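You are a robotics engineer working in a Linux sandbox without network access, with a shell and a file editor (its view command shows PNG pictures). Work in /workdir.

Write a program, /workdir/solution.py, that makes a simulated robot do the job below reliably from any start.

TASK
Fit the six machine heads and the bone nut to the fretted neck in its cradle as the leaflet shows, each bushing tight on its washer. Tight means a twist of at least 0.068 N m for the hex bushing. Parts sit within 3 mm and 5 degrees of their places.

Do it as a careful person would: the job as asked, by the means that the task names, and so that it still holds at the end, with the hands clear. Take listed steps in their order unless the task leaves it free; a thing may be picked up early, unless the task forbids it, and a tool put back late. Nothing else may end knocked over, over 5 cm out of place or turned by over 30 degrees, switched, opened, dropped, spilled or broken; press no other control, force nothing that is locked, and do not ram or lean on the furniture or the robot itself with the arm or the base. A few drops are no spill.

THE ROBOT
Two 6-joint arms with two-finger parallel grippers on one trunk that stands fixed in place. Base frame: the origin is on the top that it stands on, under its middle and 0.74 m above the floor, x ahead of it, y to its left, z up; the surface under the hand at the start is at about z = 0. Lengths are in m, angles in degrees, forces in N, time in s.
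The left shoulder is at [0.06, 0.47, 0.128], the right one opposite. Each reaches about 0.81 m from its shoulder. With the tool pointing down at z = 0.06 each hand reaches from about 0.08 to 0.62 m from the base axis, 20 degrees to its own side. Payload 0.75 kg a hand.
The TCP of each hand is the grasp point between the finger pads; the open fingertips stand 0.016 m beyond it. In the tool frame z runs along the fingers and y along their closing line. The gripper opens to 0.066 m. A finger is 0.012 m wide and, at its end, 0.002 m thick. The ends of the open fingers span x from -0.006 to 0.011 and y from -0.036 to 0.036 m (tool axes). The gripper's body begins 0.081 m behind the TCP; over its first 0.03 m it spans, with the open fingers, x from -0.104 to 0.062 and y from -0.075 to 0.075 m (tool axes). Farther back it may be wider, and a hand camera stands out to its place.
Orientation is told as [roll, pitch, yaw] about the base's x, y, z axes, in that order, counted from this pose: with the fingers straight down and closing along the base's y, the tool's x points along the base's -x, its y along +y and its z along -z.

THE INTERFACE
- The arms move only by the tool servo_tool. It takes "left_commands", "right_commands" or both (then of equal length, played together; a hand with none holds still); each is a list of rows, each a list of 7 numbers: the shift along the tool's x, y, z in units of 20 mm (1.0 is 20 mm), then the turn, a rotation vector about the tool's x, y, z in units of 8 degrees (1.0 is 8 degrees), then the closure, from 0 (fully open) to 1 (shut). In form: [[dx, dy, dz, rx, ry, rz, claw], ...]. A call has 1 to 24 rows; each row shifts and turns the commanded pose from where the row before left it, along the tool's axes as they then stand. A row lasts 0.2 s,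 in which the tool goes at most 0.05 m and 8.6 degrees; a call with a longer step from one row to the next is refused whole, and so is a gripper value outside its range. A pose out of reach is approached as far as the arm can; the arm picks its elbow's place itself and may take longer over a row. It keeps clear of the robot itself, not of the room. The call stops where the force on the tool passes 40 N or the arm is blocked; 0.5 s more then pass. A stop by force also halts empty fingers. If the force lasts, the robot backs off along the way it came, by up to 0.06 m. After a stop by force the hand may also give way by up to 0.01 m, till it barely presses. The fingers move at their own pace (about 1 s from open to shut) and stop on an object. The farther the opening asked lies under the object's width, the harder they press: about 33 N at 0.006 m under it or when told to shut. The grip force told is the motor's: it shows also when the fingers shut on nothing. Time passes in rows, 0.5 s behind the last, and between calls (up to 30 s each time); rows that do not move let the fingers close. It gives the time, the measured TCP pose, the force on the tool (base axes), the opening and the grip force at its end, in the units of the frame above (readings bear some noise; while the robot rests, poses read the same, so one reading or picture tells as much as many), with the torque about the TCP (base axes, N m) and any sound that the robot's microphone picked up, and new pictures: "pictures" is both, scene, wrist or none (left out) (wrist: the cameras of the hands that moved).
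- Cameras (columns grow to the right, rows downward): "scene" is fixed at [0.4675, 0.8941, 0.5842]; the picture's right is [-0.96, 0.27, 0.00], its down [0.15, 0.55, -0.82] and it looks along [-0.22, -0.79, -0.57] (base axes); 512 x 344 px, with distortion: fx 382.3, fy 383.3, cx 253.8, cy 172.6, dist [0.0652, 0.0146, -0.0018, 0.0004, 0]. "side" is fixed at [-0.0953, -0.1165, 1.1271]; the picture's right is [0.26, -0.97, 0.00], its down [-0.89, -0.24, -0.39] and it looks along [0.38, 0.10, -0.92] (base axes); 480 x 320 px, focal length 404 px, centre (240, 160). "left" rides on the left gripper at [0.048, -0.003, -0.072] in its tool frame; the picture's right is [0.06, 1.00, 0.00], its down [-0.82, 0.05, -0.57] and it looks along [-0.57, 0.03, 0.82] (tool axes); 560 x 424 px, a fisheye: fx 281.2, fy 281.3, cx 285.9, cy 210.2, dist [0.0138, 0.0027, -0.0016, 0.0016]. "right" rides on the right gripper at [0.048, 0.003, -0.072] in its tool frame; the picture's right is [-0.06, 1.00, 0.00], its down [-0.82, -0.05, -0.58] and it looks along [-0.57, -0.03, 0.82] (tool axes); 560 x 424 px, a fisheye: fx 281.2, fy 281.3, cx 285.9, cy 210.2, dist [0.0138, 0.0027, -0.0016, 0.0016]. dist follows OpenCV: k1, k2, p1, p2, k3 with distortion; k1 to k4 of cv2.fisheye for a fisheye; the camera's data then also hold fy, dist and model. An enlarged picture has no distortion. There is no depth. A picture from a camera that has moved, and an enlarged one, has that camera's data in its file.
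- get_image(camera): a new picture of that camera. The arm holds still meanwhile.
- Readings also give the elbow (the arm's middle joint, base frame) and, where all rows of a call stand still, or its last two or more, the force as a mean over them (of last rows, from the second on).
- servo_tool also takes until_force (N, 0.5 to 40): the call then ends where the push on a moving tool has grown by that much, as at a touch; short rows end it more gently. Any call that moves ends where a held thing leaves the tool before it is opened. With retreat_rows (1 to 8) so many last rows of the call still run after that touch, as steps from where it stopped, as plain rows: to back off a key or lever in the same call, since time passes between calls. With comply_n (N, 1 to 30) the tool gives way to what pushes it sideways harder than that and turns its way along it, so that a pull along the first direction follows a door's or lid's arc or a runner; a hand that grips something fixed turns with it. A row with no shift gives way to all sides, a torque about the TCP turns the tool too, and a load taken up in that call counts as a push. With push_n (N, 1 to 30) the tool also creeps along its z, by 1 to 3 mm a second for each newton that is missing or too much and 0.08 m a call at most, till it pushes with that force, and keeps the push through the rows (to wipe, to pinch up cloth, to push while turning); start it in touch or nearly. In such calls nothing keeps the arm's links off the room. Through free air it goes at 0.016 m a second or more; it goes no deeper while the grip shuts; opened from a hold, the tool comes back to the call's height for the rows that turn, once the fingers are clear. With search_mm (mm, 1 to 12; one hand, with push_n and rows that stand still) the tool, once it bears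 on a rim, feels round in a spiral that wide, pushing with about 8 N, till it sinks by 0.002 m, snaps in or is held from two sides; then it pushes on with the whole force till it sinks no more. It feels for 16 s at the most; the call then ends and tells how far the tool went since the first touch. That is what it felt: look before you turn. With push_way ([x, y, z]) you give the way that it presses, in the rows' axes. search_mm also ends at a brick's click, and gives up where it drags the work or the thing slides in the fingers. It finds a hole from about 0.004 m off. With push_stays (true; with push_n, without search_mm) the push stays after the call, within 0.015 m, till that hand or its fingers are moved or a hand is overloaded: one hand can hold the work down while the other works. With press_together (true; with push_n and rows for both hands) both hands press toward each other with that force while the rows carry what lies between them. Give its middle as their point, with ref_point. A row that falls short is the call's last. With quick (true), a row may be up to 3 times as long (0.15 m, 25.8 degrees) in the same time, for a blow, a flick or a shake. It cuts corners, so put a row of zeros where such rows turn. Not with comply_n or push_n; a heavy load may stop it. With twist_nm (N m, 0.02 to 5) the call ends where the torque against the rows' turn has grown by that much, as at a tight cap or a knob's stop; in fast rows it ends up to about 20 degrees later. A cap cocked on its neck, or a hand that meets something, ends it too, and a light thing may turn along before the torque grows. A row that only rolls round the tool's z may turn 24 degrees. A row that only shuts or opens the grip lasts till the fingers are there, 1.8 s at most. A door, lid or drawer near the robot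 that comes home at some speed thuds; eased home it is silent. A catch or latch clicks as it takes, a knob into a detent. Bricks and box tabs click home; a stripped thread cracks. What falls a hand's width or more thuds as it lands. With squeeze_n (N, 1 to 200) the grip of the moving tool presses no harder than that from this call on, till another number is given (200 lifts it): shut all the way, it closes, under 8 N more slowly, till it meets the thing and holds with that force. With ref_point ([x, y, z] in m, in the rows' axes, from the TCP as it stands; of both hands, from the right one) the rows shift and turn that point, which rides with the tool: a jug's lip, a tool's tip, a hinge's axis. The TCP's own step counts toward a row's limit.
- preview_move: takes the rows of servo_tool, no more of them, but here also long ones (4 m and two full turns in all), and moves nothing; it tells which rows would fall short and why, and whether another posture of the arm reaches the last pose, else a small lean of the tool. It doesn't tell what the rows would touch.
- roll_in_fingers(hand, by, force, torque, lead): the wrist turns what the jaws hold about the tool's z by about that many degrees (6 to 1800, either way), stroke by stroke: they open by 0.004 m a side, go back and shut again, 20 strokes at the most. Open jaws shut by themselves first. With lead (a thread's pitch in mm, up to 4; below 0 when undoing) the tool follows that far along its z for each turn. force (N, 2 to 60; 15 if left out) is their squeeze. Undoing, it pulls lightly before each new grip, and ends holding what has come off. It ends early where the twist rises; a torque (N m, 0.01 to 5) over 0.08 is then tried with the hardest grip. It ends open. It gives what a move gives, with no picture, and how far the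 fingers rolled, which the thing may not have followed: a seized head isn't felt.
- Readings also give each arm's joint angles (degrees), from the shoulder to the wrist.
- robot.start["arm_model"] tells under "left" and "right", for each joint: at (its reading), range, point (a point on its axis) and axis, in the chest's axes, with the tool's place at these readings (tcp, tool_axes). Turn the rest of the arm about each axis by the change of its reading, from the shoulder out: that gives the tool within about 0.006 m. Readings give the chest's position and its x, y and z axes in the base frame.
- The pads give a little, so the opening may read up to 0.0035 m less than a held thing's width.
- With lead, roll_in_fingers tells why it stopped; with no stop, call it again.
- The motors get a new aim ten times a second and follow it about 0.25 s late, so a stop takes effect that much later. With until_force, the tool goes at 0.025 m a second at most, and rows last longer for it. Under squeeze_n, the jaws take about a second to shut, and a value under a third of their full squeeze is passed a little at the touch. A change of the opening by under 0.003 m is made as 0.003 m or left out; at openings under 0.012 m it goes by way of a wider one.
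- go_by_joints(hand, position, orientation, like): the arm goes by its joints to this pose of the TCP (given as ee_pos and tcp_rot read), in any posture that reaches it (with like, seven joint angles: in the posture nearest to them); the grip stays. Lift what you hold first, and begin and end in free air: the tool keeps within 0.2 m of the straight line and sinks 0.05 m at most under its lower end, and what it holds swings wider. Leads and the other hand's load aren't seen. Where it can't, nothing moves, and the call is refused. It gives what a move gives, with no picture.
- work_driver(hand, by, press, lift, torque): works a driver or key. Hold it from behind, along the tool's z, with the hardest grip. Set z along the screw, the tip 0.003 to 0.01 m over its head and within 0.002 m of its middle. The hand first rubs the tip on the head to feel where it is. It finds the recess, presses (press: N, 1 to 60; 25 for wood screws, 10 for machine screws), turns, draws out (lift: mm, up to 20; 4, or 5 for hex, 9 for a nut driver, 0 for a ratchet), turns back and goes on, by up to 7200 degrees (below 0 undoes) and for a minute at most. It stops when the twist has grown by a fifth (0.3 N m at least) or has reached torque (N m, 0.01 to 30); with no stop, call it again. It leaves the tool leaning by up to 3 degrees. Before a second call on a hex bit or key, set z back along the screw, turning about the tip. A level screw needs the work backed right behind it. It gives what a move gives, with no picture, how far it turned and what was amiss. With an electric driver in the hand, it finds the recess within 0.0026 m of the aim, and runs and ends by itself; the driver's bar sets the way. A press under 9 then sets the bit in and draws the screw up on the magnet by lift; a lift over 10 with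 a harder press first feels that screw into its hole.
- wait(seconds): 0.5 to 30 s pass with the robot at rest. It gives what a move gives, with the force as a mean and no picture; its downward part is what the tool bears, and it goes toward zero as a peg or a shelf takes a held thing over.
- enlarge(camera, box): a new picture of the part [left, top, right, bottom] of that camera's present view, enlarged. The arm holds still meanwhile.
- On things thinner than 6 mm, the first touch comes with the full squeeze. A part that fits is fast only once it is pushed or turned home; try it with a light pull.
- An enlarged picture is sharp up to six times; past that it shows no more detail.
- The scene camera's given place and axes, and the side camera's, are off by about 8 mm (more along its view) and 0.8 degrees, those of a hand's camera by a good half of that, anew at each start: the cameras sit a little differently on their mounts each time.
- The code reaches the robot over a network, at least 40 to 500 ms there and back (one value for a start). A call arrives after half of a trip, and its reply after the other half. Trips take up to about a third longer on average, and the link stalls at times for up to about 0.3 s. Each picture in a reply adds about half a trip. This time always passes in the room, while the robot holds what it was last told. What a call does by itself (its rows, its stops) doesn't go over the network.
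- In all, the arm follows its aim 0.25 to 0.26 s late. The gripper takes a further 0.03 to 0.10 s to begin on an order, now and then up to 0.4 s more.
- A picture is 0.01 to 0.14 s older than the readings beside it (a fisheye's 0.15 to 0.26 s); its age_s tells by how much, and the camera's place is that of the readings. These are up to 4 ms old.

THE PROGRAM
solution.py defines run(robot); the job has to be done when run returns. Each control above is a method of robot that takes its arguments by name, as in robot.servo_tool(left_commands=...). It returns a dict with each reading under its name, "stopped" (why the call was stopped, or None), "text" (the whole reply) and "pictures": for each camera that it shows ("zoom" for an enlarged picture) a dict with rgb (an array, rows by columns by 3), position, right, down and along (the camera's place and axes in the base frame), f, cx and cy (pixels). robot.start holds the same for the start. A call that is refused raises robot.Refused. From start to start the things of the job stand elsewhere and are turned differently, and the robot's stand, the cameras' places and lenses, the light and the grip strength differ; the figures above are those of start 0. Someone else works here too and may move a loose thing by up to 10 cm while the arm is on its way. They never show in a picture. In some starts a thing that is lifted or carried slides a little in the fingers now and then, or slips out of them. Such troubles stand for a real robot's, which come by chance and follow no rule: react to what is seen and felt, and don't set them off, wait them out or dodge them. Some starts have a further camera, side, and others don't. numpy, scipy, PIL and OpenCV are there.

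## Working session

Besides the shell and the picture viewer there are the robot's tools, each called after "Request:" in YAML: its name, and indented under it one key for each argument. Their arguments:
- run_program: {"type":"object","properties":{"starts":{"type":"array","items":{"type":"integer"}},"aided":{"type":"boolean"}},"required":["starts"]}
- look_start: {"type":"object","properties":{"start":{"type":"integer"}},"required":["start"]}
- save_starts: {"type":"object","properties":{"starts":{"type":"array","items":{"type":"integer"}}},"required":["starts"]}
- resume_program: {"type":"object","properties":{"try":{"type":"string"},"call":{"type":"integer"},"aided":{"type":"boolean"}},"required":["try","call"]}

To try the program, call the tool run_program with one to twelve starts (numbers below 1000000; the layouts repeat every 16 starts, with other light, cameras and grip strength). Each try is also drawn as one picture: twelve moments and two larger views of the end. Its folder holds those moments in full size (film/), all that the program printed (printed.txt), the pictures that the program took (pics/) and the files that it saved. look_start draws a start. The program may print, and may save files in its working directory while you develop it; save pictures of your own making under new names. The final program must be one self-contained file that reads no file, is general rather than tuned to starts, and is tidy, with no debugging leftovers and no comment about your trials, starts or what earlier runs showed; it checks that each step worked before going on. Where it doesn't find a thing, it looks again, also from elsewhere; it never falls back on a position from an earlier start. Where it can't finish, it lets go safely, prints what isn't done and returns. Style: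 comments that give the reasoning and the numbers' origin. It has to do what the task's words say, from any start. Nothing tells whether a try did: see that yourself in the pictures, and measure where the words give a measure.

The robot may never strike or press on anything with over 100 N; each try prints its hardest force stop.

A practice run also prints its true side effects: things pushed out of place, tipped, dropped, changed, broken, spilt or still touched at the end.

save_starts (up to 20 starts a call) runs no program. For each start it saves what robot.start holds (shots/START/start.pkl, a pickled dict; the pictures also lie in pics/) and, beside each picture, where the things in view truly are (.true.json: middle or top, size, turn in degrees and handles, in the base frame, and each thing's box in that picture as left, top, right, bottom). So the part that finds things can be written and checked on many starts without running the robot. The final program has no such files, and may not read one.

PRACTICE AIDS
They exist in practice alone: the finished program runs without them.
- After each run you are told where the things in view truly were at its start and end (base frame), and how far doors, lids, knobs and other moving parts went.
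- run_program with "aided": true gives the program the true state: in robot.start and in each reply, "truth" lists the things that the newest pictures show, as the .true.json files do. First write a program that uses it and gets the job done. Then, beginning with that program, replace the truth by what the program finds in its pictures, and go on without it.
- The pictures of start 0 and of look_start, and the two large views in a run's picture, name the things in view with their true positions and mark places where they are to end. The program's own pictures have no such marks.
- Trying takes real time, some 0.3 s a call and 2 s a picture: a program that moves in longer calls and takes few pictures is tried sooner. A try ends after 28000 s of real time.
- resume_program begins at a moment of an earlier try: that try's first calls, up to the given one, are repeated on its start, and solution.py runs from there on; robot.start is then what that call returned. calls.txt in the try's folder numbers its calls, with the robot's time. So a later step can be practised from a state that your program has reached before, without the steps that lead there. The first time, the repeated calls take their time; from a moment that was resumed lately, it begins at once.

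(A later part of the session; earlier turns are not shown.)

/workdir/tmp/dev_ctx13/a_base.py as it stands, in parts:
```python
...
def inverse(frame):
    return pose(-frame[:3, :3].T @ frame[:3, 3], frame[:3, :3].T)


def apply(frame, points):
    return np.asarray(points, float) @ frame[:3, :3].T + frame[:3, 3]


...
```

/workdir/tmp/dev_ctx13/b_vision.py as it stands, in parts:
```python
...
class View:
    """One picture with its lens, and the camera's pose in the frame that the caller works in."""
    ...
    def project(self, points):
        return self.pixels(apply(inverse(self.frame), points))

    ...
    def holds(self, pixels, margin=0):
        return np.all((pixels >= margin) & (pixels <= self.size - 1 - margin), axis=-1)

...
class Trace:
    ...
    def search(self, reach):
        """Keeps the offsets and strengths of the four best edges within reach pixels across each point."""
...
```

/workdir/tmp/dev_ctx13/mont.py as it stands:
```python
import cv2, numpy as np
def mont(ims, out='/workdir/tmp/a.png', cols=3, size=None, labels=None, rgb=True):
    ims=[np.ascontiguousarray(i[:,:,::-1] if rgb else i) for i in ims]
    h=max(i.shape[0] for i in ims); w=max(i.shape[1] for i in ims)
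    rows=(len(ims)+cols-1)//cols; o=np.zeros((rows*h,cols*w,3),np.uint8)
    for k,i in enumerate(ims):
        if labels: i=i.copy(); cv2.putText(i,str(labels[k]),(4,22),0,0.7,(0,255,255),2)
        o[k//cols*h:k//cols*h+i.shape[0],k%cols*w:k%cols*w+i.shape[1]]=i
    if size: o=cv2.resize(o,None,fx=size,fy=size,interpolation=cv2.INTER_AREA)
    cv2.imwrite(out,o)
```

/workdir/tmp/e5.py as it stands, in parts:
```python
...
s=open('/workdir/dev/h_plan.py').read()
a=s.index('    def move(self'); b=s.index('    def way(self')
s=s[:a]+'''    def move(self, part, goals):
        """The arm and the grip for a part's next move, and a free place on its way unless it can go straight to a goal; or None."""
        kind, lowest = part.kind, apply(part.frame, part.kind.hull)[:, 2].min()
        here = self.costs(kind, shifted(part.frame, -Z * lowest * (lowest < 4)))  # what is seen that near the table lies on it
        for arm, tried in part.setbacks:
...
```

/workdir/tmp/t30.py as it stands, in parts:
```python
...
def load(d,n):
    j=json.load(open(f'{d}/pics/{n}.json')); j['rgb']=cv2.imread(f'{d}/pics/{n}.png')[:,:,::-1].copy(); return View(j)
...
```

Request:
run_program:
  starts: [192,193,195,197,198,200,201,202,203,204,206,207]

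```text
start 192: the program ran to its end; ended at 2074 s after 1281 calls; force stops 0; side effects: none; picture: runs/042_start192/film.png
truly, at the start (base frame, m): fretted maple neck middle [0.416, -0.225, 0.014], turned -88.0 degrees; slotted bone nut middle [0.093, -0.011, 0.005], turned 179.0 degrees; machine head middle [0.267, 0.454, 0.02], turned -42.0 degrees; dished washer middle [0.447, 0.347, 0.018], turned -90.0 degrees; machine head middle [0.271, 0.231, 0.02], turned 109.0 degrees; dished washer middle [0.447, 0.313, 0.018], turned -90.0 degrees; machine head middle [0.375, 0.2, 0.02], turned 161.0 degrees; dished washer middle [0.447, 0.279, 0.018], turned -90.0 degrees; machine head middle [0.289, 0.293, 0.02], turned 32.0 degrees; dished washer middle [0.447, 0.245, 0.018], turned -90.0 degrees; machine head middle [0.628, 0.415, 0.02], turned 7.0 degrees; dished washer middle [0.447, 0.211, 0.018], turned -90.0 degrees; machine head middle [0.206, 0.298, 0.02], turned -131.0 degrees; dished washer middle [0.447, 0.177, 0.018], turned -90.0 degrees; hex bushing middle [0.552, 0.237, 0.005], turned 71.0 degrees; hex bushing middle [0.594, 0.308, 0.005], turned -32.0 degrees
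truly, at the end (base frame, m): fretted maple neck middle [0.299, -0.198, 0.047], turned -90.0 degrees; slotted bone nut middle [0.299, -0.052, 0.061], turned -90.0 degrees; machine head middle [0.33, 0.045, 0.042], turned -93.0 degrees; dished washer middle [0.317, 0.087, 0.048], turned -14.0 degrees; machine head middle [0.33, 0.005, 0.042], turned -92.0 degrees; dished washer middle [0.277, 0.087, 0.048], turned 99.0 degrees; machine head middle [0.264, 0.089, 0.042], turned 87.0 degrees; dished washer middle [0.317, 0.047, 0.048], turned 106.0 degrees; machine head middle [0.33, 0.085, 0.042], turned -94.0 degrees; dished washer middle [0.277, 0.047, 0.048], turned 163.0 degrees; machine head middle [0.264, 0.009, 0.042], turned 88.0 degrees; dished washer middle [0.318, 0.007, 0.048], turned 100.0 degrees; machine head middle [0.264, 0.049, 0.042], turned 87.0 degrees; dished washer middle [0.277, 0.008, 0.048], turned 140.0 degrees; hex bushing middle [0.277, 0.087, 0.046], turned 5.0 degrees; hex bushing middle [0.277, 0.007, 0.046], turned -6.0 degrees
The machine heads, washers, bushings and the nut are fitted.

start 193: the program ran to its end; ended at 2094 s after 1317 calls; force stops 0; side effects: none; picture: runs/042_start193/film.png
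truly, at the start (base frame, m): fretted maple neck middle [0.403, -0.222, 0.014], turned -90.0 degrees; slotted bone nut middle [0.125, 0.094, 0.005], turned -167.0 degrees; machine head middle [0.142, 0.223, 0.02], turned 67.0 degrees; dished washer middle [0.457, 0.355, 0.018], turned -90.0 degrees; machine head middle [0.489, 0.092, 0.02], turned 51.0 degrees; dished washer middle [0.457, 0.321, 0.018], turned -90.0 degrees; machine head middle [0.363, 0.271, 0.02], turned 170.0 degrees; dished washer middle [0.457, 0.287, 0.018], turned -90.0 degrees; machine head middle [0.588, 0.198, 0.02], turned 140.0 degrees; dished washer middle [0.457, 0.253, 0.018], turned -90.0 degrees; machine head middle [0.222, 0.335, 0.02], turned -15.0 degrees; dished washer middle [0.457, 0.219, 0.018], turned -90.0 degrees; machine head middle [0.59, 0.334, 0.02], turned -104.0 degrees; dished washer middle [0.457, 0.185, 0.018], turned -90.0 degrees; hex bushing middle [0.369, 0.421, 0.005], turned -93.0 degrees; hex bushing middle [0.338, 0.36, 0.005], turned 23.0 degrees
truly, at the end (base frame, m): fretted maple neck middle [0.298, -0.198, 0.047], turned -90.0 degrees; slotted bone nut middle [0.298, -0.052, 0.061], turned -90.0 degrees; machine head middle [0.263, 0.05, 0.042], turned 87.0 degrees; machine head middle [0.263, 0.09, 0.042], turned 87.0 degrees; machine head middle [0.329, 0.086, 0.042], turned -93.0 degrees; machine head middle [0.329, 0.046, 0.042], turned -93.0 degrees; machine head middle [0.329, 0.006, 0.042], turned -90.0 degrees; machine head middle [0.263, 0.009, 0.042], turned 88.0 degrees; hex bushing middle [0.316, 0.088, 0.046], turned 134.0 degrees; hex bushing middle [0.316, 0.048, 0.046], turned -1.0 degrees; hex bushing middle [0.316, 0.008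, 0.046], turned 144.0 degrees; hex bushing middle [0.276, 0.088, 0.046], turned 18.0 degrees; hex bushing middle [0.276, 0.007, 0.046], turned 65.0 degrees; red nut driver middle [0.5, -0.271, 0.031], turned -59.0 degrees; bushing board middle [0.476, 0.27, 0.01], turned -90.0 degrees; neck cradle middle [0.296, -0.194, 0.023], turned -90.0 degrees
Setback: a machine head is no longer where it was.
The machine heads, washers, bushings and the nut are fitted.

start 195: the program ran to its end; ended at 1872 s after 1361 calls; force stops 0; side effects: none; picture: runs/042_start195/film.png
truly, at the start (base frame, m): fretted maple neck middle [0.406, -0.261, 0.014], turned -90.0 degrees; slotted bone nut middle [0.448, 0.128, 0.005], turned -90.0 degrees; machine head middle [0.322, 0.205, 0.02], turned -32.0 degrees; dished washer middle [0.457, 0.355, 0.018], turned -90.0 degrees; machine head middle [0.606, 0.221, 0.02], turned -120.0 degrees; dished washer middle [0.457, 0.321, 0.018], turned -90.0 degrees; machine head middle [0.164, 0.313, 0.02], turned 38.0 degrees; dished washer middle [0.457, 0.287, 0.018], turned -90.0 degrees; machine head middle [0.59, 0.347, 0.02], turned 96.0 degrees; dished washer middle [0.457, 0.253, 0.018], turned -90.0 degrees; machine head middle [0.445, 0.432, 0.02], turned 99.0 degrees; machine head middle [0.291, 0.392, 0.02], turned -172.0 degrees; hex bushing middle [0.681, 0.378, 0.005], turned -98.0 degrees; hex bushing middle [0.347, 0.317, 0.005], turned 159.0 degrees; hex bushing middle [0.221, 0.364, 0.005], turned 133.0 degrees; hex bushing middle [0.606, 0.288, 0.005], turned 62.0 degrees
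truly, at the end (base frame, m): fretted maple neck middle [0.298, -0.198, 0.047], turned -90.0 degrees; slotted bone nut middle [0.298, -0.052, 0.061], turned -90.0 degrees; machine head middle [0.33, 0.085, 0.042], turned -93.0 degrees; dished washer middle [0.317, 0.087, 0.048], turned 90.0 degrees; machine head middle [0.264, 0.049, 0.042], turned 87.0 degrees; dished washer middle [0.277, 0.087, 0.048], turned 107.0 degrees; machine head middle [0.33, 0.005, 0.042], turned -93.0 degrees; dished washer middle [0.317, 0.047, 0.048], turned 106.0 degrees; machine head middle [0.264, 0.009, 0.042], turned 87.0 degrees; dished washer middle [0.277, 0.047, 0.048], turned 113.0 degrees; machine head middle [0.264, 0.089, 0.042], turned 88.0 degrees; dished washer middle [0.317, 0.007, 0.048], turned 70.0 degrees; machine head middle [0.33, 0.045, 0.042], turned -93.0 degrees; dished washer middle [0.277, 0.007, 0.048], turned 135.0 degrees; hex bushing middle [0.277, 0.007, 0.046], turned 26.0 degrees; hex bushing middle [0.317, 0.087, 0.046], turned 158.0 degrees
Setback: a bushing has shifted in the fingers.
Setback: a bushing does not show on its post.
The machine heads, washers, bushings and the nut are fitted.

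start 197: the program ran to its end; ended at 2041 s after 1220 calls; force stops 0; side effects: none; picture: runs/042_start197/film.png
truly, at the start (base frame, m): fretted maple neck middle [0.42, -0.253, 0.014], turned -92.0 degrees; slotted bone nut middle [0.476, 0.12, 0.005], turned -28.0 degrees; machine head middle [0.279, 0.281, 0.02], turned 42.0 degrees; dished washer middle [0.48, 0.372, 0.018], turned -88.0 degrees; machine head middle [0.354, 0.195, 0.02], turned 43.0 degrees; dished washer middle [0.481, 0.338, 0.018], turned -88.0 degrees; machine head middle [0.125, 0.24, 0.02], turned 95.0 degrees; dished washer middle [0.482, 0.304, 0.018], turned -88.0 degrees; machine head middle [0.3, 0.199, 0.02], turned 7.0 degrees; dished washer middle [0.483, 0.27, 0.018], turned -88.0 degrees; machine head middle [0.226, 0.2, 0.02], turned 113.0 degrees; dished washer middle [0.484, 0.236, 0.018], turned -88.0 degrees; machine head middle [0.372, 0.304, 0.02], turned -99.0 degrees; dished washer middle [0.485, 0.202, 0.018], turned -88.0 degrees; hex bushing middle [0.517, 0.089, 0.005], turned 54.0 degrees; hex bushing middle [0.441, 0.287, 0.005], turned 67.0 degrees
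truly, at the end (base frame, m): fretted maple neck middle [0.299, -0.199, 0.047], turned -90.0 degrees; slotted bone nut middle [0.298, -0.053, 0.061], turned 90.0 degrees; machine head middle [0.33, 0.045, 0.042], turned -93.0 degrees; dished washer middle [0.317, 0.087, 0.048], turned 27.0 degrees; machine head middle [0.33, 0.085, 0.042], turned -94.0 degrees; dished washer middle [0.277, 0.087, 0.048], turned 25.0 degrees; machine head middle [0.264, 0.009, 0.042], turned 89.0 degrees; dished washer middle [0.317, 0.047, 0.048], turned 21.0 degrees; machine head middle [0.264, 0.089, 0.042], turned 86.0 degrees; dished washer middle [0.277, 0.047, 0.048], turned -103.0 degrees; machine head middle [0.33, 0.005, 0.042], turned -92.0 degrees; dished washer middle [0.317, 0.007, 0.048], turned -164.0 degrees; machine head middle [0.264, 0.049, 0.042], turned 87.0 degrees; dished washer middle [0.277, 0.007, 0.048], turned 48.0 degrees; hex bushing middle [0.317, 0.087, 0.046], turned -1.0 degrees; hex bushing middle [0.277, 0.047, 0.046], turned 1.0 degrees
Setback: a bushing is no longer where it was.
The machine heads, washers, bushings and the nut are fitted.

start 198: the program ran to its end; ended at 1926 s after 1282 calls; force stops 0; side effects: none; picture: runs/042_start198/film.png
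truly, at the start (base frame, m): fretted maple neck middle [0.369, -0.194, 0.014], turned -89.0 degrees; slotted bone nut middle [0.451, -0.01, 0.005], turned -33.0 degrees; machine head middle [0.096, 0.302, 0.02], turned 76.0 degrees; dished washer middle [0.406, 0.347, 0.018], turned -93.0 degrees; machine head middle [0.091, 0.12, 0.02], turned -149.0 degrees; dished washer middle [0.405, 0.313, 0.018], turned -93.0 degrees; machine head middle [0.118, 0.19, 0.02], turned 41.0 degrees; dished washer middle [0.403, 0.279, 0.018], turned -93.0 degrees; machine head middle [0.33, 0.384, 0.02], turned -22.0 degrees; dished washer middle [0.402, 0.245, 0.018], turned -93.0 degrees; machine head middle [0.614, 0.335, 0.02], turned -98.0 degrees; dished washer middle [0.4, 0.211, 0.018], turned -93.0 degrees; machine head middle [0.246, 0.32, 0.02], turned 24.0 degrees; dished washer middle [0.398, 0.177, 0.018], turned -93.0 degrees; hex bushing middle [0.577, 0.25, 0.005], turned 74.0 degrees; hex bushing middle [0.503, 0.231, 0.005], turned 47.0 degrees
truly, at the end (base frame, m): fretted maple neck middle [0.248, -0.198, 0.047], turned -90.0 degrees; slotted bone nut middle [0.247, -0.052, 0.061], turned 90.0 degrees; machine head middle [0.279, 0.005, 0.042], turned -93.0 degrees; machine head middle [0.279, 0.045, 0.042], turned -93.0 degrees; machine head middle [0.213, 0.09, 0.042], turned 87.0 degrees; machine head middle [0.279, 0.086, 0.042], turned -93.0 degrees; machine head middle [0.214, 0.01, 0.042], turned 87.0 degrees; machine head middle [0.213, 0.05, 0.042], turned 88.0 degrees; hex bushing middle [0.266, 0.048, 0.046], turned -9.0 degrees; hex bushing middle [0.266, 0.088, 0.046], turned 9.0 degrees; hex bushing middle [0.266, 0.008, 0.046],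 turned 150.0 degrees; hex bushing middle [0.226, 0.048, 0.046], turned -27.0 degrees; red nut driver middle [0.501, -0.338, 0.031], turned -87.0 degrees; bushing board middle [0.421, 0.261, 0.01], turned -93.0 degrees; neck cradle middle [0.247, -0.194, 0.023], turned -90.0 degrees; care tray middle [0.397, 0.801, 0.014], turned -90.0 degrees
Setback: a machine head is no longer where it was.
The machine heads, washers, bushings and the nut are fitted.

start 200: the program ran to its end; ended at 1768 s after 1246 calls; force stops 0; side effects: none; picture: runs/042_start200/film.png
truly, at the start (base frame, m): fretted maple neck middle [0.41, -0.144, 0.014], turned -91.0 degrees; slotted bone nut middle [0.506, 0.047, 0.005], turned -102.0 degrees; machine head middle [0.374, 0.557, 0.02], turned 63.0 degrees; dished washer middle [0.457, 0.455, 0.018], turned -90.0 degrees; machine head middle [0.32, 0.285, 0.02], turned 98.0 degrees; dished washer middle [0.457, 0.421, 0.018], turned -90.0 degrees; machine head middle [0.451, 0.568, 0.02], turned -84.0 degrees; dished washer middle [0.457, 0.387, 0.018], turned -90.0 degrees; machine head middle [0.323, 0.391, 0.02], turned -13.0 degrees; dished washer middle [0.457, 0.353, 0.018], turned -90.0 degrees; machine head middle [0.174, 0.527, 0.02], turned -179.0 degrees; dished washer middle [0.457, 0.319, 0.018], turned -90.0 degrees; machine head middle [0.242, 0.292, 0.02], turned -15.0 degrees; dished washer middle [0.457, 0.285, 0.018], turned -90.0 degrees; hex bushing middle [0.573, 0.386, 0.005], turned -92.0 degrees; hex bushing middle [0.554, 0.526, 0.005], turned 46.0 degrees
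truly, at the end (base frame, m): fretted maple neck middle [0.298, -0.098, 0.047], turned -90.0 degrees; slotted bone nut middle [0.296, 0.048, 0.061], turned 90.0 degrees; machine head middle [0.33, 0.105, 0.042], turned -93.0 degrees; dished washer middle [0.317, 0.187, 0.048], turned -18.0 degrees; machine head middle [0.33, 0.185, 0.042], turned -94.0 degrees; dished washer middle [0.277, 0.187, 0.048], turned -169.0 degrees; machine head middle [0.264, 0.109, 0.042], turned 87.0 degrees; dished washer middle [0.317, 0.147, 0.048], turned -169.0 degrees; machine head middle [0.264, 0.189, 0.042], turned 88.0 degrees; dished washer middle [0.277, 0.147, 0.048], turned 43.0 degrees; machine head middle [0.264, 0.149, 0.042], turned 87.0 degrees; dished washer middle [0.317, 0.107, 0.048], turned 49.0 degrees; machine head middle [0.33, 0.145, 0.042], turned -93.0 degrees; dished washer middle [0.277, 0.107, 0.048], turned -162.0 degrees; hex bushing middle [0.277, 0.147, 0.046], turned 117.0 degrees; hex bushing middle [0.317, 0.107, 0.046], turned 125.0 degrees
Setback: the fingers do not get to the bushing.
Setback: the fingers do not get to the bushing.
Setback: a bushing has shifted in the fingers.
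The machine heads, washers, bushings and the nut are fitted.

start 201: the program ran to its end; ended at 2239 s after 1274 calls; force stops 0; side effects: none; picture: runs/042_start201/film.png
truly, at the start (base frame, m): fretted maple neck middle [0.42, -0.292, 0.014], turned -92.0 degrees; slotted bone nut middle [0.423, 0.101, 0.005], turned 2.0 degrees; machine head middle [0.233, 0.376, 0.02], turned -1.0 degrees; dished washer middle [0.463, 0.358, 0.018], turned -90.0 degrees; machine head middle [0.314, 0.268, 0.02], turned 123.0 degrees; dished washer middle [0.462, 0.324, 0.018], turned -90.0 degrees; machine head middle [0.255, 0.267, 0.02], turned -5.0 degrees; dished washer middle [0.462, 0.29, 0.018], turned -90.0 degrees; machine head middle [0.476, 0.421, 0.02], turned 105.0 degrees; dished washer middle [0.462, 0.256, 0.018], turned -90.0 degrees; machine head middle [0.348, 0.202, 0.02], turned -42.0 degrees; dished washer middle [0.462, 0.222, 0.018], turned -90.0 degrees; machine head middle [0.339, 0.343, 0.02], turned -34.0 degrees; dished washer middle [0.462, 0.188, 0.018], turned -90.0 degrees; hex bushing middle [0.688, 0.28, 0.005], turned 126.0 degrees; hex bushing middle [0.557, 0.243, 0.005], turned 75.0 degrees
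truly, at the end (base frame, m): fretted maple neck middle [0.299, -0.198, 0.047], turned -90.0 degrees; slotted bone nut middle [0.298, -0.052, 0.061], turned 90.0 degrees; machine head middle [0.33, 0.045, 0.042], turned -94.0 degrees; dished washer middle [0.317, 0.087, 0.048], turned 130.0 degrees; machine head middle [0.264, 0.09, 0.042], turned 86.0 degrees; machine head middle [0.264, 0.009, 0.042], turned 88.0 degrees; dished washer middle [0.317, 0.047, 0.048], turned 133.0 degrees; machine head middle [0.33, 0.005, 0.042], turned -93.0 degrees; machine head middle [0.33, 0.085, 0.042], turned -93.0 degrees; dished washer middle [0.317, 0.007, 0.048], turned -165.0 degrees; machine head middle [0.264, 0.05, 0.042], turned 87.0 degrees; hex bushing middle [0.317, 0.047, 0.046], turned 45.0 degrees; hex bushing middle [0.277, 0.087, 0.046], turned -77.0 degrees; red nut driver middle [0.537, -0.361, 0.031], turned -71.0 degrees; bushing board middle [0.48, 0.274, 0.01], turned -91.0 degrees; neck cradle middle [0.297, -0.195, 0.023], turned -90.0 degrees
Setback: a bushing has been moved.
Setback: a bushing is no longer where it was.
Setback: a bushing has shifted in the fingers.
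The machine heads, washers, bushings and the nut are fitted.

start 202: the program ran to its end; ended at 1993 s after 1275 calls; force stops 0; side effects: none; picture: runs/042_start202/film.png
truly, at the start (base frame, m): fretted maple neck middle [0.413, -0.172, 0.014], turned -90.0 degrees; slotted bone nut middle [0.481, 0.099, 0.005], turned 9.0 degrees; machine head middle [0.382, 0.274, 0.02], turned -160.0 degrees; dished washer middle [0.453, 0.392, 0.018], turned -96.0 degrees; machine head middle [0.384, 0.388, 0.02], turned -175.0 degrees; dished washer middle [0.449, 0.359, 0.018], turned -96.0 degrees; machine head middle [0.289, 0.353, 0.02], turned 115.0 degrees; dished washer middle [0.446, 0.325, 0.018], turned -96.0 degrees; machine head middle [0.314, 0.414, 0.02], turned 88.0 degrees; dished washer middle [0.442, 0.291, 0.018], turned -96.0 degrees; machine head middle [0.59, 0.473, 0.02], turned -166.0 degrees; dished washer middle [0.439, 0.257, 0.018], turned -96.0 degrees; machine head middle [0.673, 0.245, 0.02], turned 29.0 degrees; dished washer middle [0.436, 0.223, 0.018], turned -96.0 degrees; hex bushing middle [0.482, 0.474, 0.005], turned -19.0 degrees; hex bushing middle [0.342, 0.327, 0.005], turned 151.0 degrees
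truly, at the end (base frame, m): fretted maple neck middle [0.298, -0.148, 0.047], turned -90.0 degrees; slotted bone nut middle [0.296, -0.002, 0.061], turned 90.0 degrees; machine head middle [0.264, 0.139, 0.042], turned 87.0 degrees; dished washer middle [0.317, 0.137, 0.048], turned -65.0 degrees; machine head middle [0.264, 0.099, 0.042], turned 87.0 degrees; dished washer middle [0.277, 0.137, 0.048], turned 102.0 degrees; machine head middle [0.33, 0.135, 0.042], turned -93.0 degrees; dished washer middle [0.317, 0.097, 0.048], turned 172.0 degrees; machine head middle [0.33, 0.095, 0.042], turned -93.0 degrees; dished washer middle [0.277, 0.097, 0.048], turned 103.0 degrees; machine head middle [0.264, 0.059, 0.042], turned 87.0 degrees; dished washer middle [0.317, 0.057, 0.048], turned 169.0 degrees; machine head middle [0.33, 0.055, 0.042], turned -93.0 degrees; dished washer middle [0.277, 0.057, 0.048], turned 88.0 degrees; hex bushing middle [0.317, 0.057, 0.046], turned 164.0 degrees; hex bushing middle [0.317, 0.137, 0.046], turned -33.0 degrees
The machine heads, washers, bushings and the nut are fitted.

start 203: the program ran to its end; ended at 2982 s after 1739 calls; force stops 0; side effects: none; picture: runs/042_start203/film.png
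truly, at the start (base frame, m): fretted maple neck middle [0.424, -0.229, 0.014], turned -91.0 degrees; slotted bone nut middle [0.492, -0.109, 0.005], turned -160.0 degrees; machine head middle [0.293, 0.189, 0.02], turned -93.0 degrees; dished washer middle [0.426, 0.312, 0.018], turned -82.0 degrees; machine head middle [0.58, 0.422, 0.02], turned 153.0 degrees; dished washer middle [0.431, 0.278, 0.018], turned -82.0 degrees; machine head middle [0.139, 0.13, 0.02], turned 143.0 degrees; dished washer middle [0.436, 0.245, 0.018], turned -82.0 degrees; machine head middle [0.296, 0.297, 0.02], turned 72.0 degrees; dished washer middle [0.441, 0.211, 0.018], turned -82.0 degrees; machine head middle [0.352, 0.363, 0.02], turned 42.0 degrees; dished washer middle [0.446, 0.177, 0.018], turned -82.0 degrees; machine head middle [0.116, 0.253, 0.02], turned -116.0 degrees; dished washer middle [0.45, 0.144, 0.018], turned -82.0 degrees; hex bushing middle [0.5, 0.085, 0.005], turned 30.0 degrees; hex bushing middle [0.375, 0.422, 0.005], turned 130.0 degrees
truly, at the end (base frame, m): fretted maple neck middle [0.297, -0.199, 0.047], turned -90.0 degrees; slotted bone nut middle [0.492, -0.109, 0.005], turned -160.0 degrees; machine head middle [0.264, 0.008, 0.042], turned 89.0 degrees; dished washer middle [0.324, 0.133, 0.015], turned 157.0 degrees; machine head middle [0.264, 0.048, 0.042], turned 90.0 degrees; dished washer middle [0.317, 0.046, 0.048], turned 133.0 degrees; machine head middle [0.33, 0.085, 0.042], turned -90.0 degrees; machine head middle [0.33, 0.045, 0.042], turned -90.0 degrees; dished washer middle [0.316, 0.007, 0.048], turned 142.0 degrees; machine head middle [0.33, 0.005, 0.042], turned -90.0 degrees; hex bushing middle [0.5,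 0.085, 0.005], turned 30.0 degrees; hex bushing middle [0.375, 0.422, 0.005], turned 130.0 degrees; hex bushing middle [0.556, 0.35, 0.005], turned -110.0 degrees; hex bushing middle [0.544, 0.153, 0.005], turned 21.0 degrees; hex bushing middle [0.658, 0.163, 0.005], turned 180.0 degrees; red nut driver middle [0.534, -0.37, 0.031], turned -63.0 degrees
Setback: the washer slipped from the fingers.
Setback: a washer is not in sight.
Setback: a washer is not in sight.
Setback: a washer is not in sight.
Setback: a washer is not in sight.
Setback: a washer is not in sight.
Setback: a washer is not in sight.
Setback: a washer is not in sight.
Setback: no grip on a washer suits its place.
Setback: no grip on a washer suits its place.
Setback: a washer is not in sight.
Setback: a washer is not in sight.
Setback: a washer is not in sight.
Not done: washer 6, bushing 1, bushing 2, bushing 3, bushing 4, bushing 5, bushing 6, nut. Reason: a washer is not in sight.

start 204: the program ran to its end; ended at 1944 s after 1273 calls; force stops 0; side effects: none; picture: runs/042_start204/film.png
truly, at the start (base frame, m): fretted maple neck middle [0.414, -0.2, 0.014], turned -90.0 degrees; slotted bone nut middle [0.648, 0.346, 0.005], turned 70.0 degrees; machine head middle [0.169, 0.092, 0.02], turned 68.0 degrees; dished washer middle [0.457, 0.355, 0.018], turned -90.0 degrees; machine head middle [0.344, 0.314, 0.02], turned -3.0 degrees; dished washer middle [0.457, 0.321, 0.018], turned -90.0 degrees; machine head middle [0.125, 0.353, 0.02], turned 57.0 degrees; dished washer middle [0.457, 0.287, 0.018], turned -90.0 degrees; machine head middle [0.692, 0.249, 0.02], turned -84.0 degrees; dished washer middle [0.457, 0.253, 0.018], turned -90.0 degrees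; machine head middle [0.172, 0.177, 0.02], turned -138.0 degrees; dished washer middle [0.457, 0.219, 0.018], turned -90.0 degrees; machine head middle [0.24, 0.264, 0.02], turned 170.0 degrees; dished washer middle [0.457, 0.185, 0.018], turned -90.0 degrees; hex bushing middle [0.347, 0.419, 0.005], turned 166.0 degrees; hex bushing middle [0.384, 0.26, 0.005], turned -50.0 degrees
truly, at the end (base frame, m): fretted maple neck middle [0.298, -0.198, 0.047], turned -90.0 degrees; slotted bone nut middle [0.297, -0.052, 0.061], turned 90.0 degrees; machine head middle [0.264, 0.089, 0.042], turned 87.0 degrees; dished washer middle [0.317, 0.087, 0.048], turned 137.0 degrees; machine head middle [0.33, 0.085, 0.042], turned -94.0 degrees; dished washer middle [0.277, 0.087, 0.048], turned -178.0 degrees; machine head middle [0.33, 0.005, 0.042], turned -93.0 degrees; dished washer middle [0.317, 0.047, 0.048], turned 171.0 degrees; machine head middle [0.264, 0.009, 0.042], turned 87.0 degrees; dished washer middle [0.277, 0.047, 0.048], turned 156.0 degrees; machine head middle [0.33, 0.045, 0.042], turned -93.0 degrees; dished washer middle [0.317, 0.007, 0.048], turned 146.0 degrees; machine head middle [0.264, 0.049, 0.042], turned 87.0 degrees; dished washer middle [0.277, 0.007, 0.048], turned 128.0 degrees; hex bushing middle [0.277, 0.047, 0.046], turned -24.0 degrees; hex bushing middle [0.277, 0.087, 0.046], turned 131.0 degrees
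Setback: a bushing has been moved.
The machine heads, washers, bushings and the nut are fitted.

start 206: the program ran to its end; ended at 2013 s after 1321 calls; force stops 0; side effects: none; picture: runs/042_start206/film.png
truly, at the start (base frame, m): fretted maple neck middle [0.43, -0.219, 0.014], turned -89.0 degrees; slotted bone nut middle [0.337, 0.275, 0.005], turned 2.0 degrees; machine head middle [0.452, 0.478, 0.02], turned -68.0 degrees; dished washer middle [0.457, 0.355, 0.018], turned -90.0 degrees; machine head middle [0.228, 0.338, 0.02], turned -86.0 degrees; dished washer middle [0.457, 0.321, 0.018], turned -90.0 degrees; machine head middle [0.397, 0.196, 0.02], turned 1.0 degrees; dished washer middle [0.457, 0.287, 0.018], turned -90.0 degrees; machine head middle [0.253, 0.463, 0.02], turned -16.0 degrees; machine head middle [0.323, 0.191, 0.02], turned -149.0 degrees; machine head middle [0.375, 0.423, 0.02], turned -122.0 degrees; hex bushing middle [0.575, 0.29, 0.005], turned -177.0 degrees; hex bushing middle [0.563, 0.401, 0.005], turned -150.0 degrees; hex bushing middle [0.454, 0.411, 0.005], turned -124.0 degrees; hex bushing middle [0.568, 0.201, 0.005], turned -149.0 degrees; hex bushing middle [0.276, 0.27, 0.005], turned 155.0 degrees
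truly, at the end (base frame, m): fretted maple neck middle [0.298, -0.198, 0.047], turned -90.0 degrees; slotted bone nut middle [0.298, -0.052, 0.061], turned -90.0 degrees; machine head middle [0.264, 0.009, 0.042], turned 87.0 degrees; dished washer middle [0.317, 0.087, 0.048], turned -104.0 degrees; machine head middle [0.264, 0.049, 0.042], turned 87.0 degrees; dished washer middle [0.277, 0.087, 0.048], turned -162.0 degrees; machine head middle [0.33, 0.085, 0.042], turned -93.0 degrees; dished washer middle [0.317, 0.047, 0.048], turned 113.0 degrees; machine head middle [0.33, 0.005, 0.042], turned -93.0 degrees; dished washer middle [0.277, 0.047, 0.048], turned 14.0 degrees; machine head middle [0.264, 0.089, 0.042], turned 88.0 degrees; dished washer middle [0.317, 0.007, 0.048], turned 108.0 degrees; machine head middle [0.33, 0.045, 0.042], turned -94.0 degrees; dished washer middle [0.277, 0.007, 0.048], turned 144.0 degrees; hex bushing middle [0.277, 0.007, 0.046], turned 73.0 degrees; hex bushing middle [0.317, 0.047, 0.046], turned 132.0 degrees
Setback: a machine head is no longer where it was.
Setback: a bushing has shifted in the fingers.
The machine heads, washers, bushings and the nut are fitted.

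start 207: the program ran to its end; ended at 2073 s after 1268 calls; force stops 0; side effects: none; picture: runs/042_start207/film.png
truly, at the start (base frame, m): fretted maple neck middle [0.358, -0.188, 0.014], turned -90.0 degrees; slotted bone nut middle [0.588, 0.231, 0.005], turned 21.0 degrees; machine head middle [0.298, 0.408, 0.02], turned 32.0 degrees; dished washer middle [0.407, 0.405, 0.018], turned -90.0 degrees; machine head middle [0.199, 0.242, 0.02], turned 156.0 degrees; dished washer middle [0.407, 0.371, 0.018], turned -90.0 degrees; machine head middle [0.342, 0.47, 0.02], turned 86.0 degrees; dished washer middle [0.407, 0.337, 0.018], turned -90.0 degrees; machine head middle [0.298, 0.331, 0.02], turned 160.0 degrees; dished washer middle [0.407, 0.303, 0.018], turned -90.0 degrees; machine head middle [0.581, 0.292, 0.02], turned 132.0 degrees; dished washer middle [0.407, 0.269, 0.018], turned -90.0 degrees; machine head middle [0.136, 0.356, 0.02], turned -127.0 degrees; hex bushing middle [0.602, 0.372, 0.005], turned -13.0 degrees; hex bushing middle [0.152, 0.122, 0.005], turned 141.0 degrees; hex bushing middle [0.633, 0.364, 0.005], turned 175.0 degrees
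truly, at the end (base frame, m): fretted maple neck middle [0.248, -0.148, 0.047], turned -90.0 degrees; slotted bone nut middle [0.247, -0.001, 0.061], turned 90.0 degrees; machine head middle [0.214, 0.139, 0.042], turned 87.0 degrees; dished washer middle [0.267, 0.137, 0.048], turned 11.0 degrees; machine head middle [0.28, 0.095, 0.042], turned -92.0 degrees; dished washer middle [0.227, 0.137, 0.048], turned 16.0 degrees; machine head middle [0.28, 0.055, 0.042], turned -93.0 degrees; dished washer middle [0.267, 0.097, 0.048], turned -73.0 degrees; machine head middle [0.28, 0.135, 0.042], turned -93.0 degrees; dished washer middle [0.227, 0.097, 0.048], turned 16.0 degrees; machine head middle [0.214, 0.059, 0.042], turned 88.0 degrees; dished washer middle [0.267, 0.058, 0.048], turned 36.0 degrees; machine head middle [0.214, 0.099, 0.042], turned 88.0 degrees; dished washer middle [0.227, 0.057, 0.048], turned -52.0 degrees; hex bushing middle [0.267, 0.057, 0.046], turned 4.0 degrees; hex bushing middle [0.227, 0.097, 0.046], turned 19.0 degrees
Setback: a bushing has shifted in the fingers.
The machine heads, washers, bushings and the nut are fitted.
```

```bash
cd /workdir; grep -n "stopped\|left the tool" runs/042_start203/calls.txt | head; wc -l runs/042_start203/calls.txt; sed -n '1,5p' runs/042_start203/calls.txt | cut -c1-200; python3 - <<'EOF'
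import glob
f=sorted(glob.glob('runs/042_start203/pics/*.png'))
print(len(f), f[:3], f[-3:])
EOF
```

```text
1739 runs/042_start203/calls.txt
1 0.9 s servo_tool
2 1.3 s enlarge
3 3.1 s servo_tool
4 3.5 s enlarge
5 8.3 s servo_tool
999 ['runs/042_start203/pics/000_left.png', 'runs/042_start203/pics/000_right.png', 'runs/042_start203/pics/000_scene.png'] ['runs/042_start203/pics/993_right.png', 'runs/042_start203/pics/995_right.png', 'runs/042_start203/pics/997_right.png']
```

View /workdir/runs/042_start203/film.png

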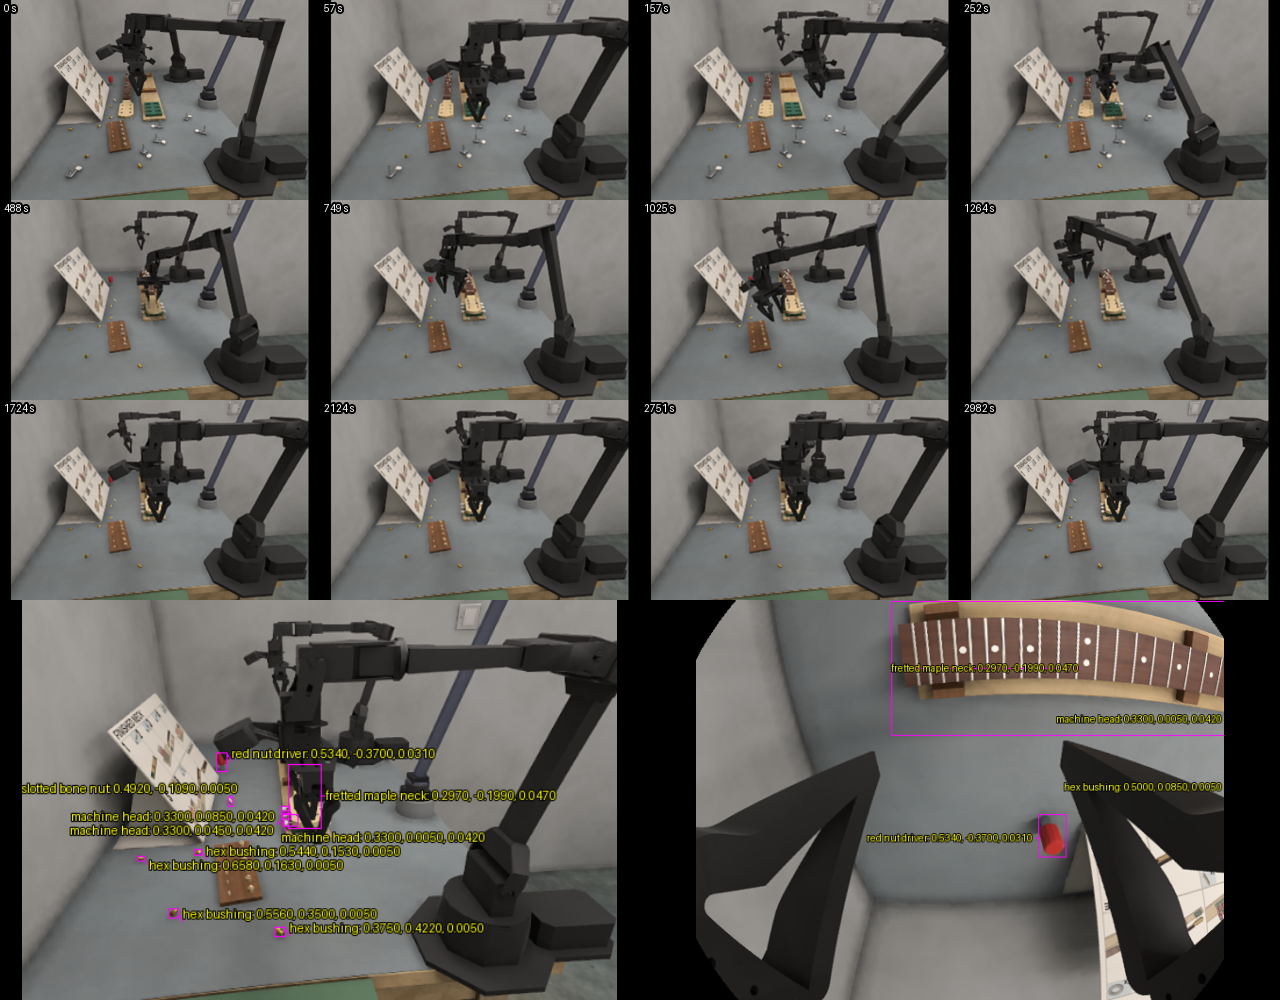

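```bash
cd /workdir && python3 - <<'EOF'
import glob,re,json
fs=sorted(glob.glob('runs/042_start203/pics/*.png'),key=lambda f:int(re.search(r'/(\d+)_',f).group(1)))
print([f.split('/')[-1][:-4] for f in fs if 430<int(re.search(r'/(\d+)_',f).group(1))<720])
j=json.load(open(fs[400][:-4]+'.json'))
print(fs[400],{k:(v if len(str(v))<120 else '...') for k,v in j.items()})
j=json.load(open([f for f in fs if 'zoom' in f][100][:-4]+'.json'))
print({k:(v if len(str(v))<120 else '...') for k,v in j.items()})
EOF
cat dev/dbg.py | head -70
```

```text
[]
runs/042_start203/pics/683_zoom.png {'position': [0.3568, 0.2939, 0.2064], 'right': [0.496, 0.8684, 0.0081], 'down': [0.8162, -0.4693, 0.337], 'along': [0.2964, -0.1605, -0.9415], 'f': 2089.1, 'cx': 642.8, 'cy': -515.6, 'age_s': 0.25}
{'position': [0.3675, 0.3859, 0.3101], 'right': [-0.4459, 0.895, -0.0071], 'down': [0.8151, 0.4094, 0.4098], 'along': [0.3697, 0.177, -0.9121], 'f': 914.3, 'cx': -761.7, 'cy': 982.5, 'age_s': 0.229}
import sys, pickle, glob, time
sys.path.insert(0,'/workdir/dev')
from mont import mont
import numpy as np
np.set_printoptions(precision=2, suppress=True, linewidth=170)
for _f in sorted(glob.glob('/workdir/dev/[a-y]_*.py')): exec(compile(open(_f).read(), _f, 'exec'))
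def draw(view, items, screens=(), zoom=1, im=None):
    im = cv2.resize(view.rgb, None, fx=zoom, fy=zoom, interpolation=cv2.INTER_CUBIC) if im is None else im
    for k,(shape, frame) in enumerate(items):
        t = Trace(view, shape, frame, screens, 5.0/zoom)
        for p in t.pixels: cv2.circle(im, tuple(np.round(((p+0.5)*zoom-0.5)*16).astype(int)), 10, [(255,0,0),(0,80,255),(255,0,255)][k%3], -1, cv2.LINE_AA, 4)
    return im
def rectify(view, frame, x0, x1, y0, y1, z, res=8, grid=10):
    xs=np.arange(x0,x1,1/res); ys=np.arange(y1,y0,-1/res)
    P=np.stack([*np.meshgrid(xs,ys),np.full((len(ys),len(xs)),float(z))],-1)
    px=view.project(apply(frame,P)).astype(np.float32)
    im=cv2.remap(view.rgb,px[...,0],px[...,1],cv2.INTER_CUBIC)
    if grid:
        for x in np.arange(np.ceil(x0/grid)*grid,x1,grid):
            for y in np.arange(np.ceil(y0/grid)*grid,y1,grid): cv2.circle(im,(int(round((x-x0)*res)),int(round((y1-y)*res))),1,(255,0,0),-1)
            cv2.putText(im,'%g'%x,(int((x-x0)*res)-8,12),0,0.4,(255,255,0))
        for y in np.arange(np.ceil(y0/grid)*grid,y1,grid): cv2.putText(im,'%g'%y,(0,int((y1-y)*res)+4),0,0.4,(255,255,0))
    return im
def measure(views, frames, make, g, free, screens=None, rounds=(6,4,3,3), verbose=True):
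    """joint fit of geometry g (dict) and one pose per view"""
    from scipy.optimize import least_squares
    g=dict(g); frames=list(frames); screens=screens or [[]]*len(views)
    for w in rounds:
        sh=make(g); rows=[]; rhs=[]; nv=len(views)
        for k,(v,f) in enumerate(zip(views,frames)):
            t=Trace(v,sh,f,screens[k],4.0); t.search(max(6,1.5*w)); m,wt=t.misses(f,0.37*w)
            wt=np.sqrt(wt)
            eye=apply(inverse(f),v.frame[:3,3])
            def pairs(s): return np.vstack(s.lines+[np.stack([so.low,so.high],1) for so in s.solids])
            pa=pairs(sh); d=pa[:,1]-pa[:,0]; u=np.clip(np.einsum('nmk,mk->nm',t.points[:,None]-pa[None,:,0],d)/((d*d).sum(1)+1e-12),0,1)
            idx=np.argmin(np.linalg.norm(pa[None,:,0]+u[...,None]*d[None]-t.points[:,None],axis=2),1); u=u[np.arange(len(idx)),idx][:,None]
            R=t.rates(f,f[:3,3]); J=np.zeros((len(m),len(free)+6*nv)); J[:,len(free)+6*k:len(free)+6*k+6]=R
            for j,n in enumerate(free):
                pb=pairs(make({**g,n:g[n]+0.01}))-pa
                J[:,j]=np.sum(((pb[idx,0]*(1-u)+pb[idx,1]*u)@f[:3,:3].T)*R[:,:3],1)/0.01
            rows.append(J*wt[:,None]); rhs.append(m*wt)
        J=np.vstack(rows); r=np.concatenate(rhs); H=J.T@J+np.diag([1.]*len(free)+[0.01,0.01,0.01,10,10,10]*nv)
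        s=-np.linalg.solve(H,J.T@r); sd=np.sqrt(np.diag(np.linalg.inv(H)))
        for j,n in enumerate(free): g[n]+=s[j]
        for k in range(nv):
            d=s[len(free)+6*k:][:6]; frames[k]=pose(frames[k][:3,3]+d[:3],turn(d[3:])@frames[k][:3,:3])
    if verbose: print(' '.join('%s=%.2f(%.2f)'%(n,g[n],sd[j]) for j,n in enumerate(free)),'rms %.2f'%np.sqrt((r**2).mean()))
    return g,frames
def unpack(d):
    v=View.__new__(View); v.__dict__.update(d); v.blurred={}; v.sloped={}; return v
def loadviews(run):
    V={}
    with open(glob.glob('/workdir/runs/'+run)[0]+'/views.pkl','rb') as f:
        while True:
            try: n,d,fr,sc=pickle.load(f)
            except EOFError: return V
            d['rgb']=cv2.imdecode(d['rgb'],1); V[n]=(unpack(d),fr,[Solid(*s) for s in sc])
def replies(run):
    out=[]
    with open(glob.glob('/workdir/runs/'+run)[0]+'/replies.pkl','rb') as f:
        while True:
            try: out.append(pickle.load(f))
            except EOFError: return out
def offline(run,name,call=None,rrun=None):
    class Fake: pass
    r=Fake(); R=[x for x in replies(rrun or run) if 'left_ee_pos' in x[3] and (call is None or x[0]<=call)]; r.start=R[-1][3]
    global note
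    note=lambda *a,**k: print(*a)
    return restore(r,open(glob.glob('/workdir/runs/'+run)[0]+'/cp_%s.pkl'%name,'rb').read())
```

```bash
cd /workdir && cat > tmp/t60.py <<'EOF'
exec(open('dev/dbg.py').read())
import re,json
fs=sorted(glob.glob('runs/042_start203/pics/*.png'),key=lambda f:int(re.search(r'/(\d+)_',f).group(1)))
print(len(fs), [re.search(r'/(\d+)_',f).group(1) for f in fs[::60]])
W=np.array([324,133,15.])
rows=[]
for f in fs:
    n=int(re.search(r'/(\d+)_',f).group(1))
    if n<380 or 'scene' in f or 'side' in f: continue
    try: j=json.load(open(f[:-4]+'.json'))
    except Exception: continue
    j['rgb']=cv2.imread(f)[:,:,::-1]
    v=View(j); p=v.project(W); d=np.linalg.norm(W-v.frame[:3,3])
    if v.holds(p,-100) and apply(inverse(v.frame),W)[2]>0: rows.append((n,f.split('_')[-1][:-4],p.round().astype(int).tolist(),int(d)))
print(rows[:150])
EOF
python3 tmp/t60.py; awk 'NR>540 && NR<760' runs/042_start203/calls.txt | grep -n get_image | head -5
```

```text
999 ['042', '042', '042', '042', '042', '042', '042', '042', '042', '042', '042', '042', '042', '042', '042', '042', '042']
[]
5:545 871.6 s get_image
9:549 879.8 s get_image
11:551 883.9 s get_image
15:555 890.3 s get_image
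18:558 894.6 s get_image
```

```bash
cd /workdir && sed -i "s#r'/(\\\\d+)_'#r'pics/(\\\\d+)_'#g" tmp/t60.py && grep -c "pics/(" tmp/t60.py && sed -i 's/n<380/n<200/' tmp/t60.py && python3 tmp/t60.py; grep get_image runs/042_start203/calls.txt | awk '$2>400' | head -8
```

```text
3
999 ['000', '164', '404', '563', '681', '773', '856', '948', '1040', '1133', '1217', '1304', '1396', '1489', '1570', '1659', '1749']
[(206, 'zoom', [425, -48], 136), (221, 'zoom', [419, -26], 145), (224, 'zoom', [23, 493], 163), (234, 'zoom', [48, 383], 163), (237, 'zoom', [-54, 225], 142), (256, 'zoom', [-48, 219], 149), (272, 'zoom', [211, 406], 160), (273, 'zoom', [411, 360], 160), (282, 'zoom', [405, 399], 144), (285, 'zoom', [230, 389], 164), (286, 'zoom', [413, 447], 165), (291, 'zoom', [496, -10], 257), (304, 'zoom', [413, 15], 258), (306, 'zoom', [427, 24], 258), (308, 'zoom', [430, 32], 259), (311, 'zoom', [436, 36], 259), (313, 'zoom', [433, 37], 259), (315, 'zoom', [437, 41], 259), (318, 'zoom', [434, 43], 259), (320, 'zoom', [441, 45], 259), (322, 'zoom', [435, 47], 259), (324, 'zoom', [443, 46], 259), (326, 'zoom', [443, 52], 259), (332, 'zoom', [395, 16], 144), (341, 'zoom', [592, 7], 173), (342, 'zoom', [625, -28], 173), (404, 'zoom', [-35, 339], 201), (419, 'zoom', [-55, 339], 199), (438, 'zoom', [230, 470], 205), (453, 'zoom', [240, 486], 199), (471, 'zoom', [522, 83], 160), (491, 'zoom', [533, 86], 157), (510, 'left', [115, 107], 275), (513, 'left', [315, -26], 224), (515, 'left', [200, 254], 358), (530, 'left', [301, 169], 254), (532, 'zoom', [405, -89], 254), (534, 'left', [285, 176], 264), (535, 'zoom', [567, 192], 264), (536, 'zoom', [235, 442], 264), (540, 'left', [288, 147], 246), (542, 'zoom', [138, -32], 246), (546, 'left', [356, 142], 309), (551, 'left', [297, 33],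 291), (553, 'left', [189, 65], 315), (557, 'left', [173, 79], 309), (561, 'left', [396, 203], 349), (563, 'left', [438, 191], 370), (567, 'left', [171, 248], 383), (570, 'left', [108, -48], 347), (573, 'left', [69, 78], 397), (577, 'left', [492, -54], 389), (584, 'left', [74, -50], 418), (586, 'left', [22, 66], 481), (595, 'left', [-3, -2], 497), (600, 'right', [488, 143], 396), (602, 'right', [295, 305], 404), (604, 'zoom', [577, 366], 404), (606, 'right', [439, 336], 584), (609, 'right', [568, 218], 621), (611, 'right', [593, 132], 631), (613, 'right', [348, 281], 455), (614, 'zoom', [116, 513], 455), (616, 'right', [538, 164], 535), (618, 'right', [606, 174], 719), (620, 'right', [167, 300], 432), (624, 'right', [549, 105], 484), (626, 'right', [605, 166], 743), (628, 'right', [56, 263], 529), (647, 'zoom', [405, 70], 144), (667, 'zoom', [398, 66], 151), (670, 'left', [122, 172], 310), (672, 'left', [211, -19], 227), (674, 'left', [253, 270], 369), (690, 'left', [301, 158], 252), (691, 'zoom', [284, -86], 251), (693, 'left', [289, 176], 262), (695, 'left', [279, 147], 247), (698, 'left', [360, 110], 307), (702, 'left', [264, 34], 290), (703, 'zoom', [473, 211], 290), (705, 'left', [179, 112], 321), (709, 'left', [184, 124], 318), (711, 'left', [424, 153], 343), (715, 'left', [458, 121], 359), (717, 'zoom', [-19, 4], 359), (720, 'left', [232, 282], 385), (723, 'left', [86, 38], 361), (726, 'left', [77, 168], 409), (736, 'left', [33, 60], 429), (738, 'left', [33, 178], 494), (743, 'left', [9, 121], 514), (747, 'right', [500, 56], 385), (749, 'right', [370, 290], 398), (751, 'zoom', [413, 624], 398), (753, 'right', [520, 268], 576), (756, 'right', [598, 92], 608), (758, 'right', [600, -2], 616), (760, 'right', [428, 246], 448), (762, 'right', [583, 57], 517), (764, 'right',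 [614, 31], 705), (766, 'right', [246, 330], 437), (768, 'right', [525, -10], 475), (770, 'right', [639, 28], 724), (772, 'right', [138, 334], 539), (776, 'right', [-24, -63], 600), (779, 'left', [132, 40], 244), (782, 'left', [401, 11], 236), (784, 'left', [156, 220], 338), (799, 'left', [296, 171], 259), (802, 'zoom', [523, -18], 259), (804, 'left', [277, 179], 264), (808, 'left', [296, 150], 249), (811, 'left', [338, 169], 311), (815, 'left', [327, 45], 294), (817, 'left', [221, 31], 311), (819, 'left', [182, 33], 302), (822, 'zoom', [465, 217], 302), (823, 'zoom', [543, 385], 302), (826, 'left', [350, 237], 353), (828, 'left', [392, 241], 374), (834, 'left', [123, 193], 376), (841, 'left', [107, -17], 391), (850, 'left', [61, -48], 468), (862, 'right', [463, -34], 374), (864, 'right', [436, 245], 393), (867, 'right', [571, 165], 564), (869, 'right', [569, -45], 595), (874, 'right', [492, 184], 437), (876, 'zoom', [327, 564], 437), (878, 'right', [570, -74], 497), (882, 'right', [334, 331], 434), (889, 'right', [233, 371], 543), (895, 'left', [112, 112], 275), (897, 'left', [310, -30], 222), (899, 'left', [202, 255], 358), (915, 'left', [301, 169], 255), (916, 'zoom', [404, -59], 254), (919, 'left', [285, 177], 264), (920, 'zoom', [327, 588], 264), (921, 'zoom', [561, 187], 264), (923, 'left', [289, 147], 246), (925, 'zoom', [133, -26], 246), (927, 'left', [356, 143], 311), (929, 'left', [298, 32], 289), (931, 'left', [190, 66], 316), (934, 'left', [175, 79], 310), (937, 'zoom', [443, 159], 310), (939, 'left', [394, 203], 346), (942, 'left', [437, 188], 366)]
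463 745.4 s get_image
465 749.7 s get_image
467 755.7 s get_image
482 772.3 s get_image
486 779.3 s get_image
491 789.4 s get_image
497 797.7 s get_image
502 805.5 s get_image
```

```bash
cd /workdir && cat > tmp/t61.py <<'EOF'
exec(open('dev/dbg.py').read())
import json
W=np.array([324,133,15.])
ims=[]
for n in ['510_left','515_left','530_left','534_left','540_left','546_left','553_left','561_left','670_left','690_left','779_left','799_left']:
    f='runs/042_start203/pics/%s.png'%n
    j=json.load(open(f[:-4]+'.json')); j['rgb']=cv2.imread(f)[:,:,::-1].copy()
    v=View(j); p=v.project(W).astype(int)
    pad=cv2.copyMakeBorder(v.rgb,100,100,100,100,cv2.BORDER_CONSTANT)
    im=cv2.resize(pad[p[1]+40:p[1]+160,p[0]+40:p[0]+160],None,fx=2.6,fy=2.6,interpolation=cv2.INTER_CUBIC)
    cv2.putText(im,n,(4,14),0,0.5,(255,0,0)); ims.append(im)
cv2.imwrite('tmp/a.png',np.vstack([np.hstack(ims[k:k+4]) for k in (0,4,8)])[:,:,::-1])
EOF
python3 tmp/t61.py
```

```text
(no output)
```

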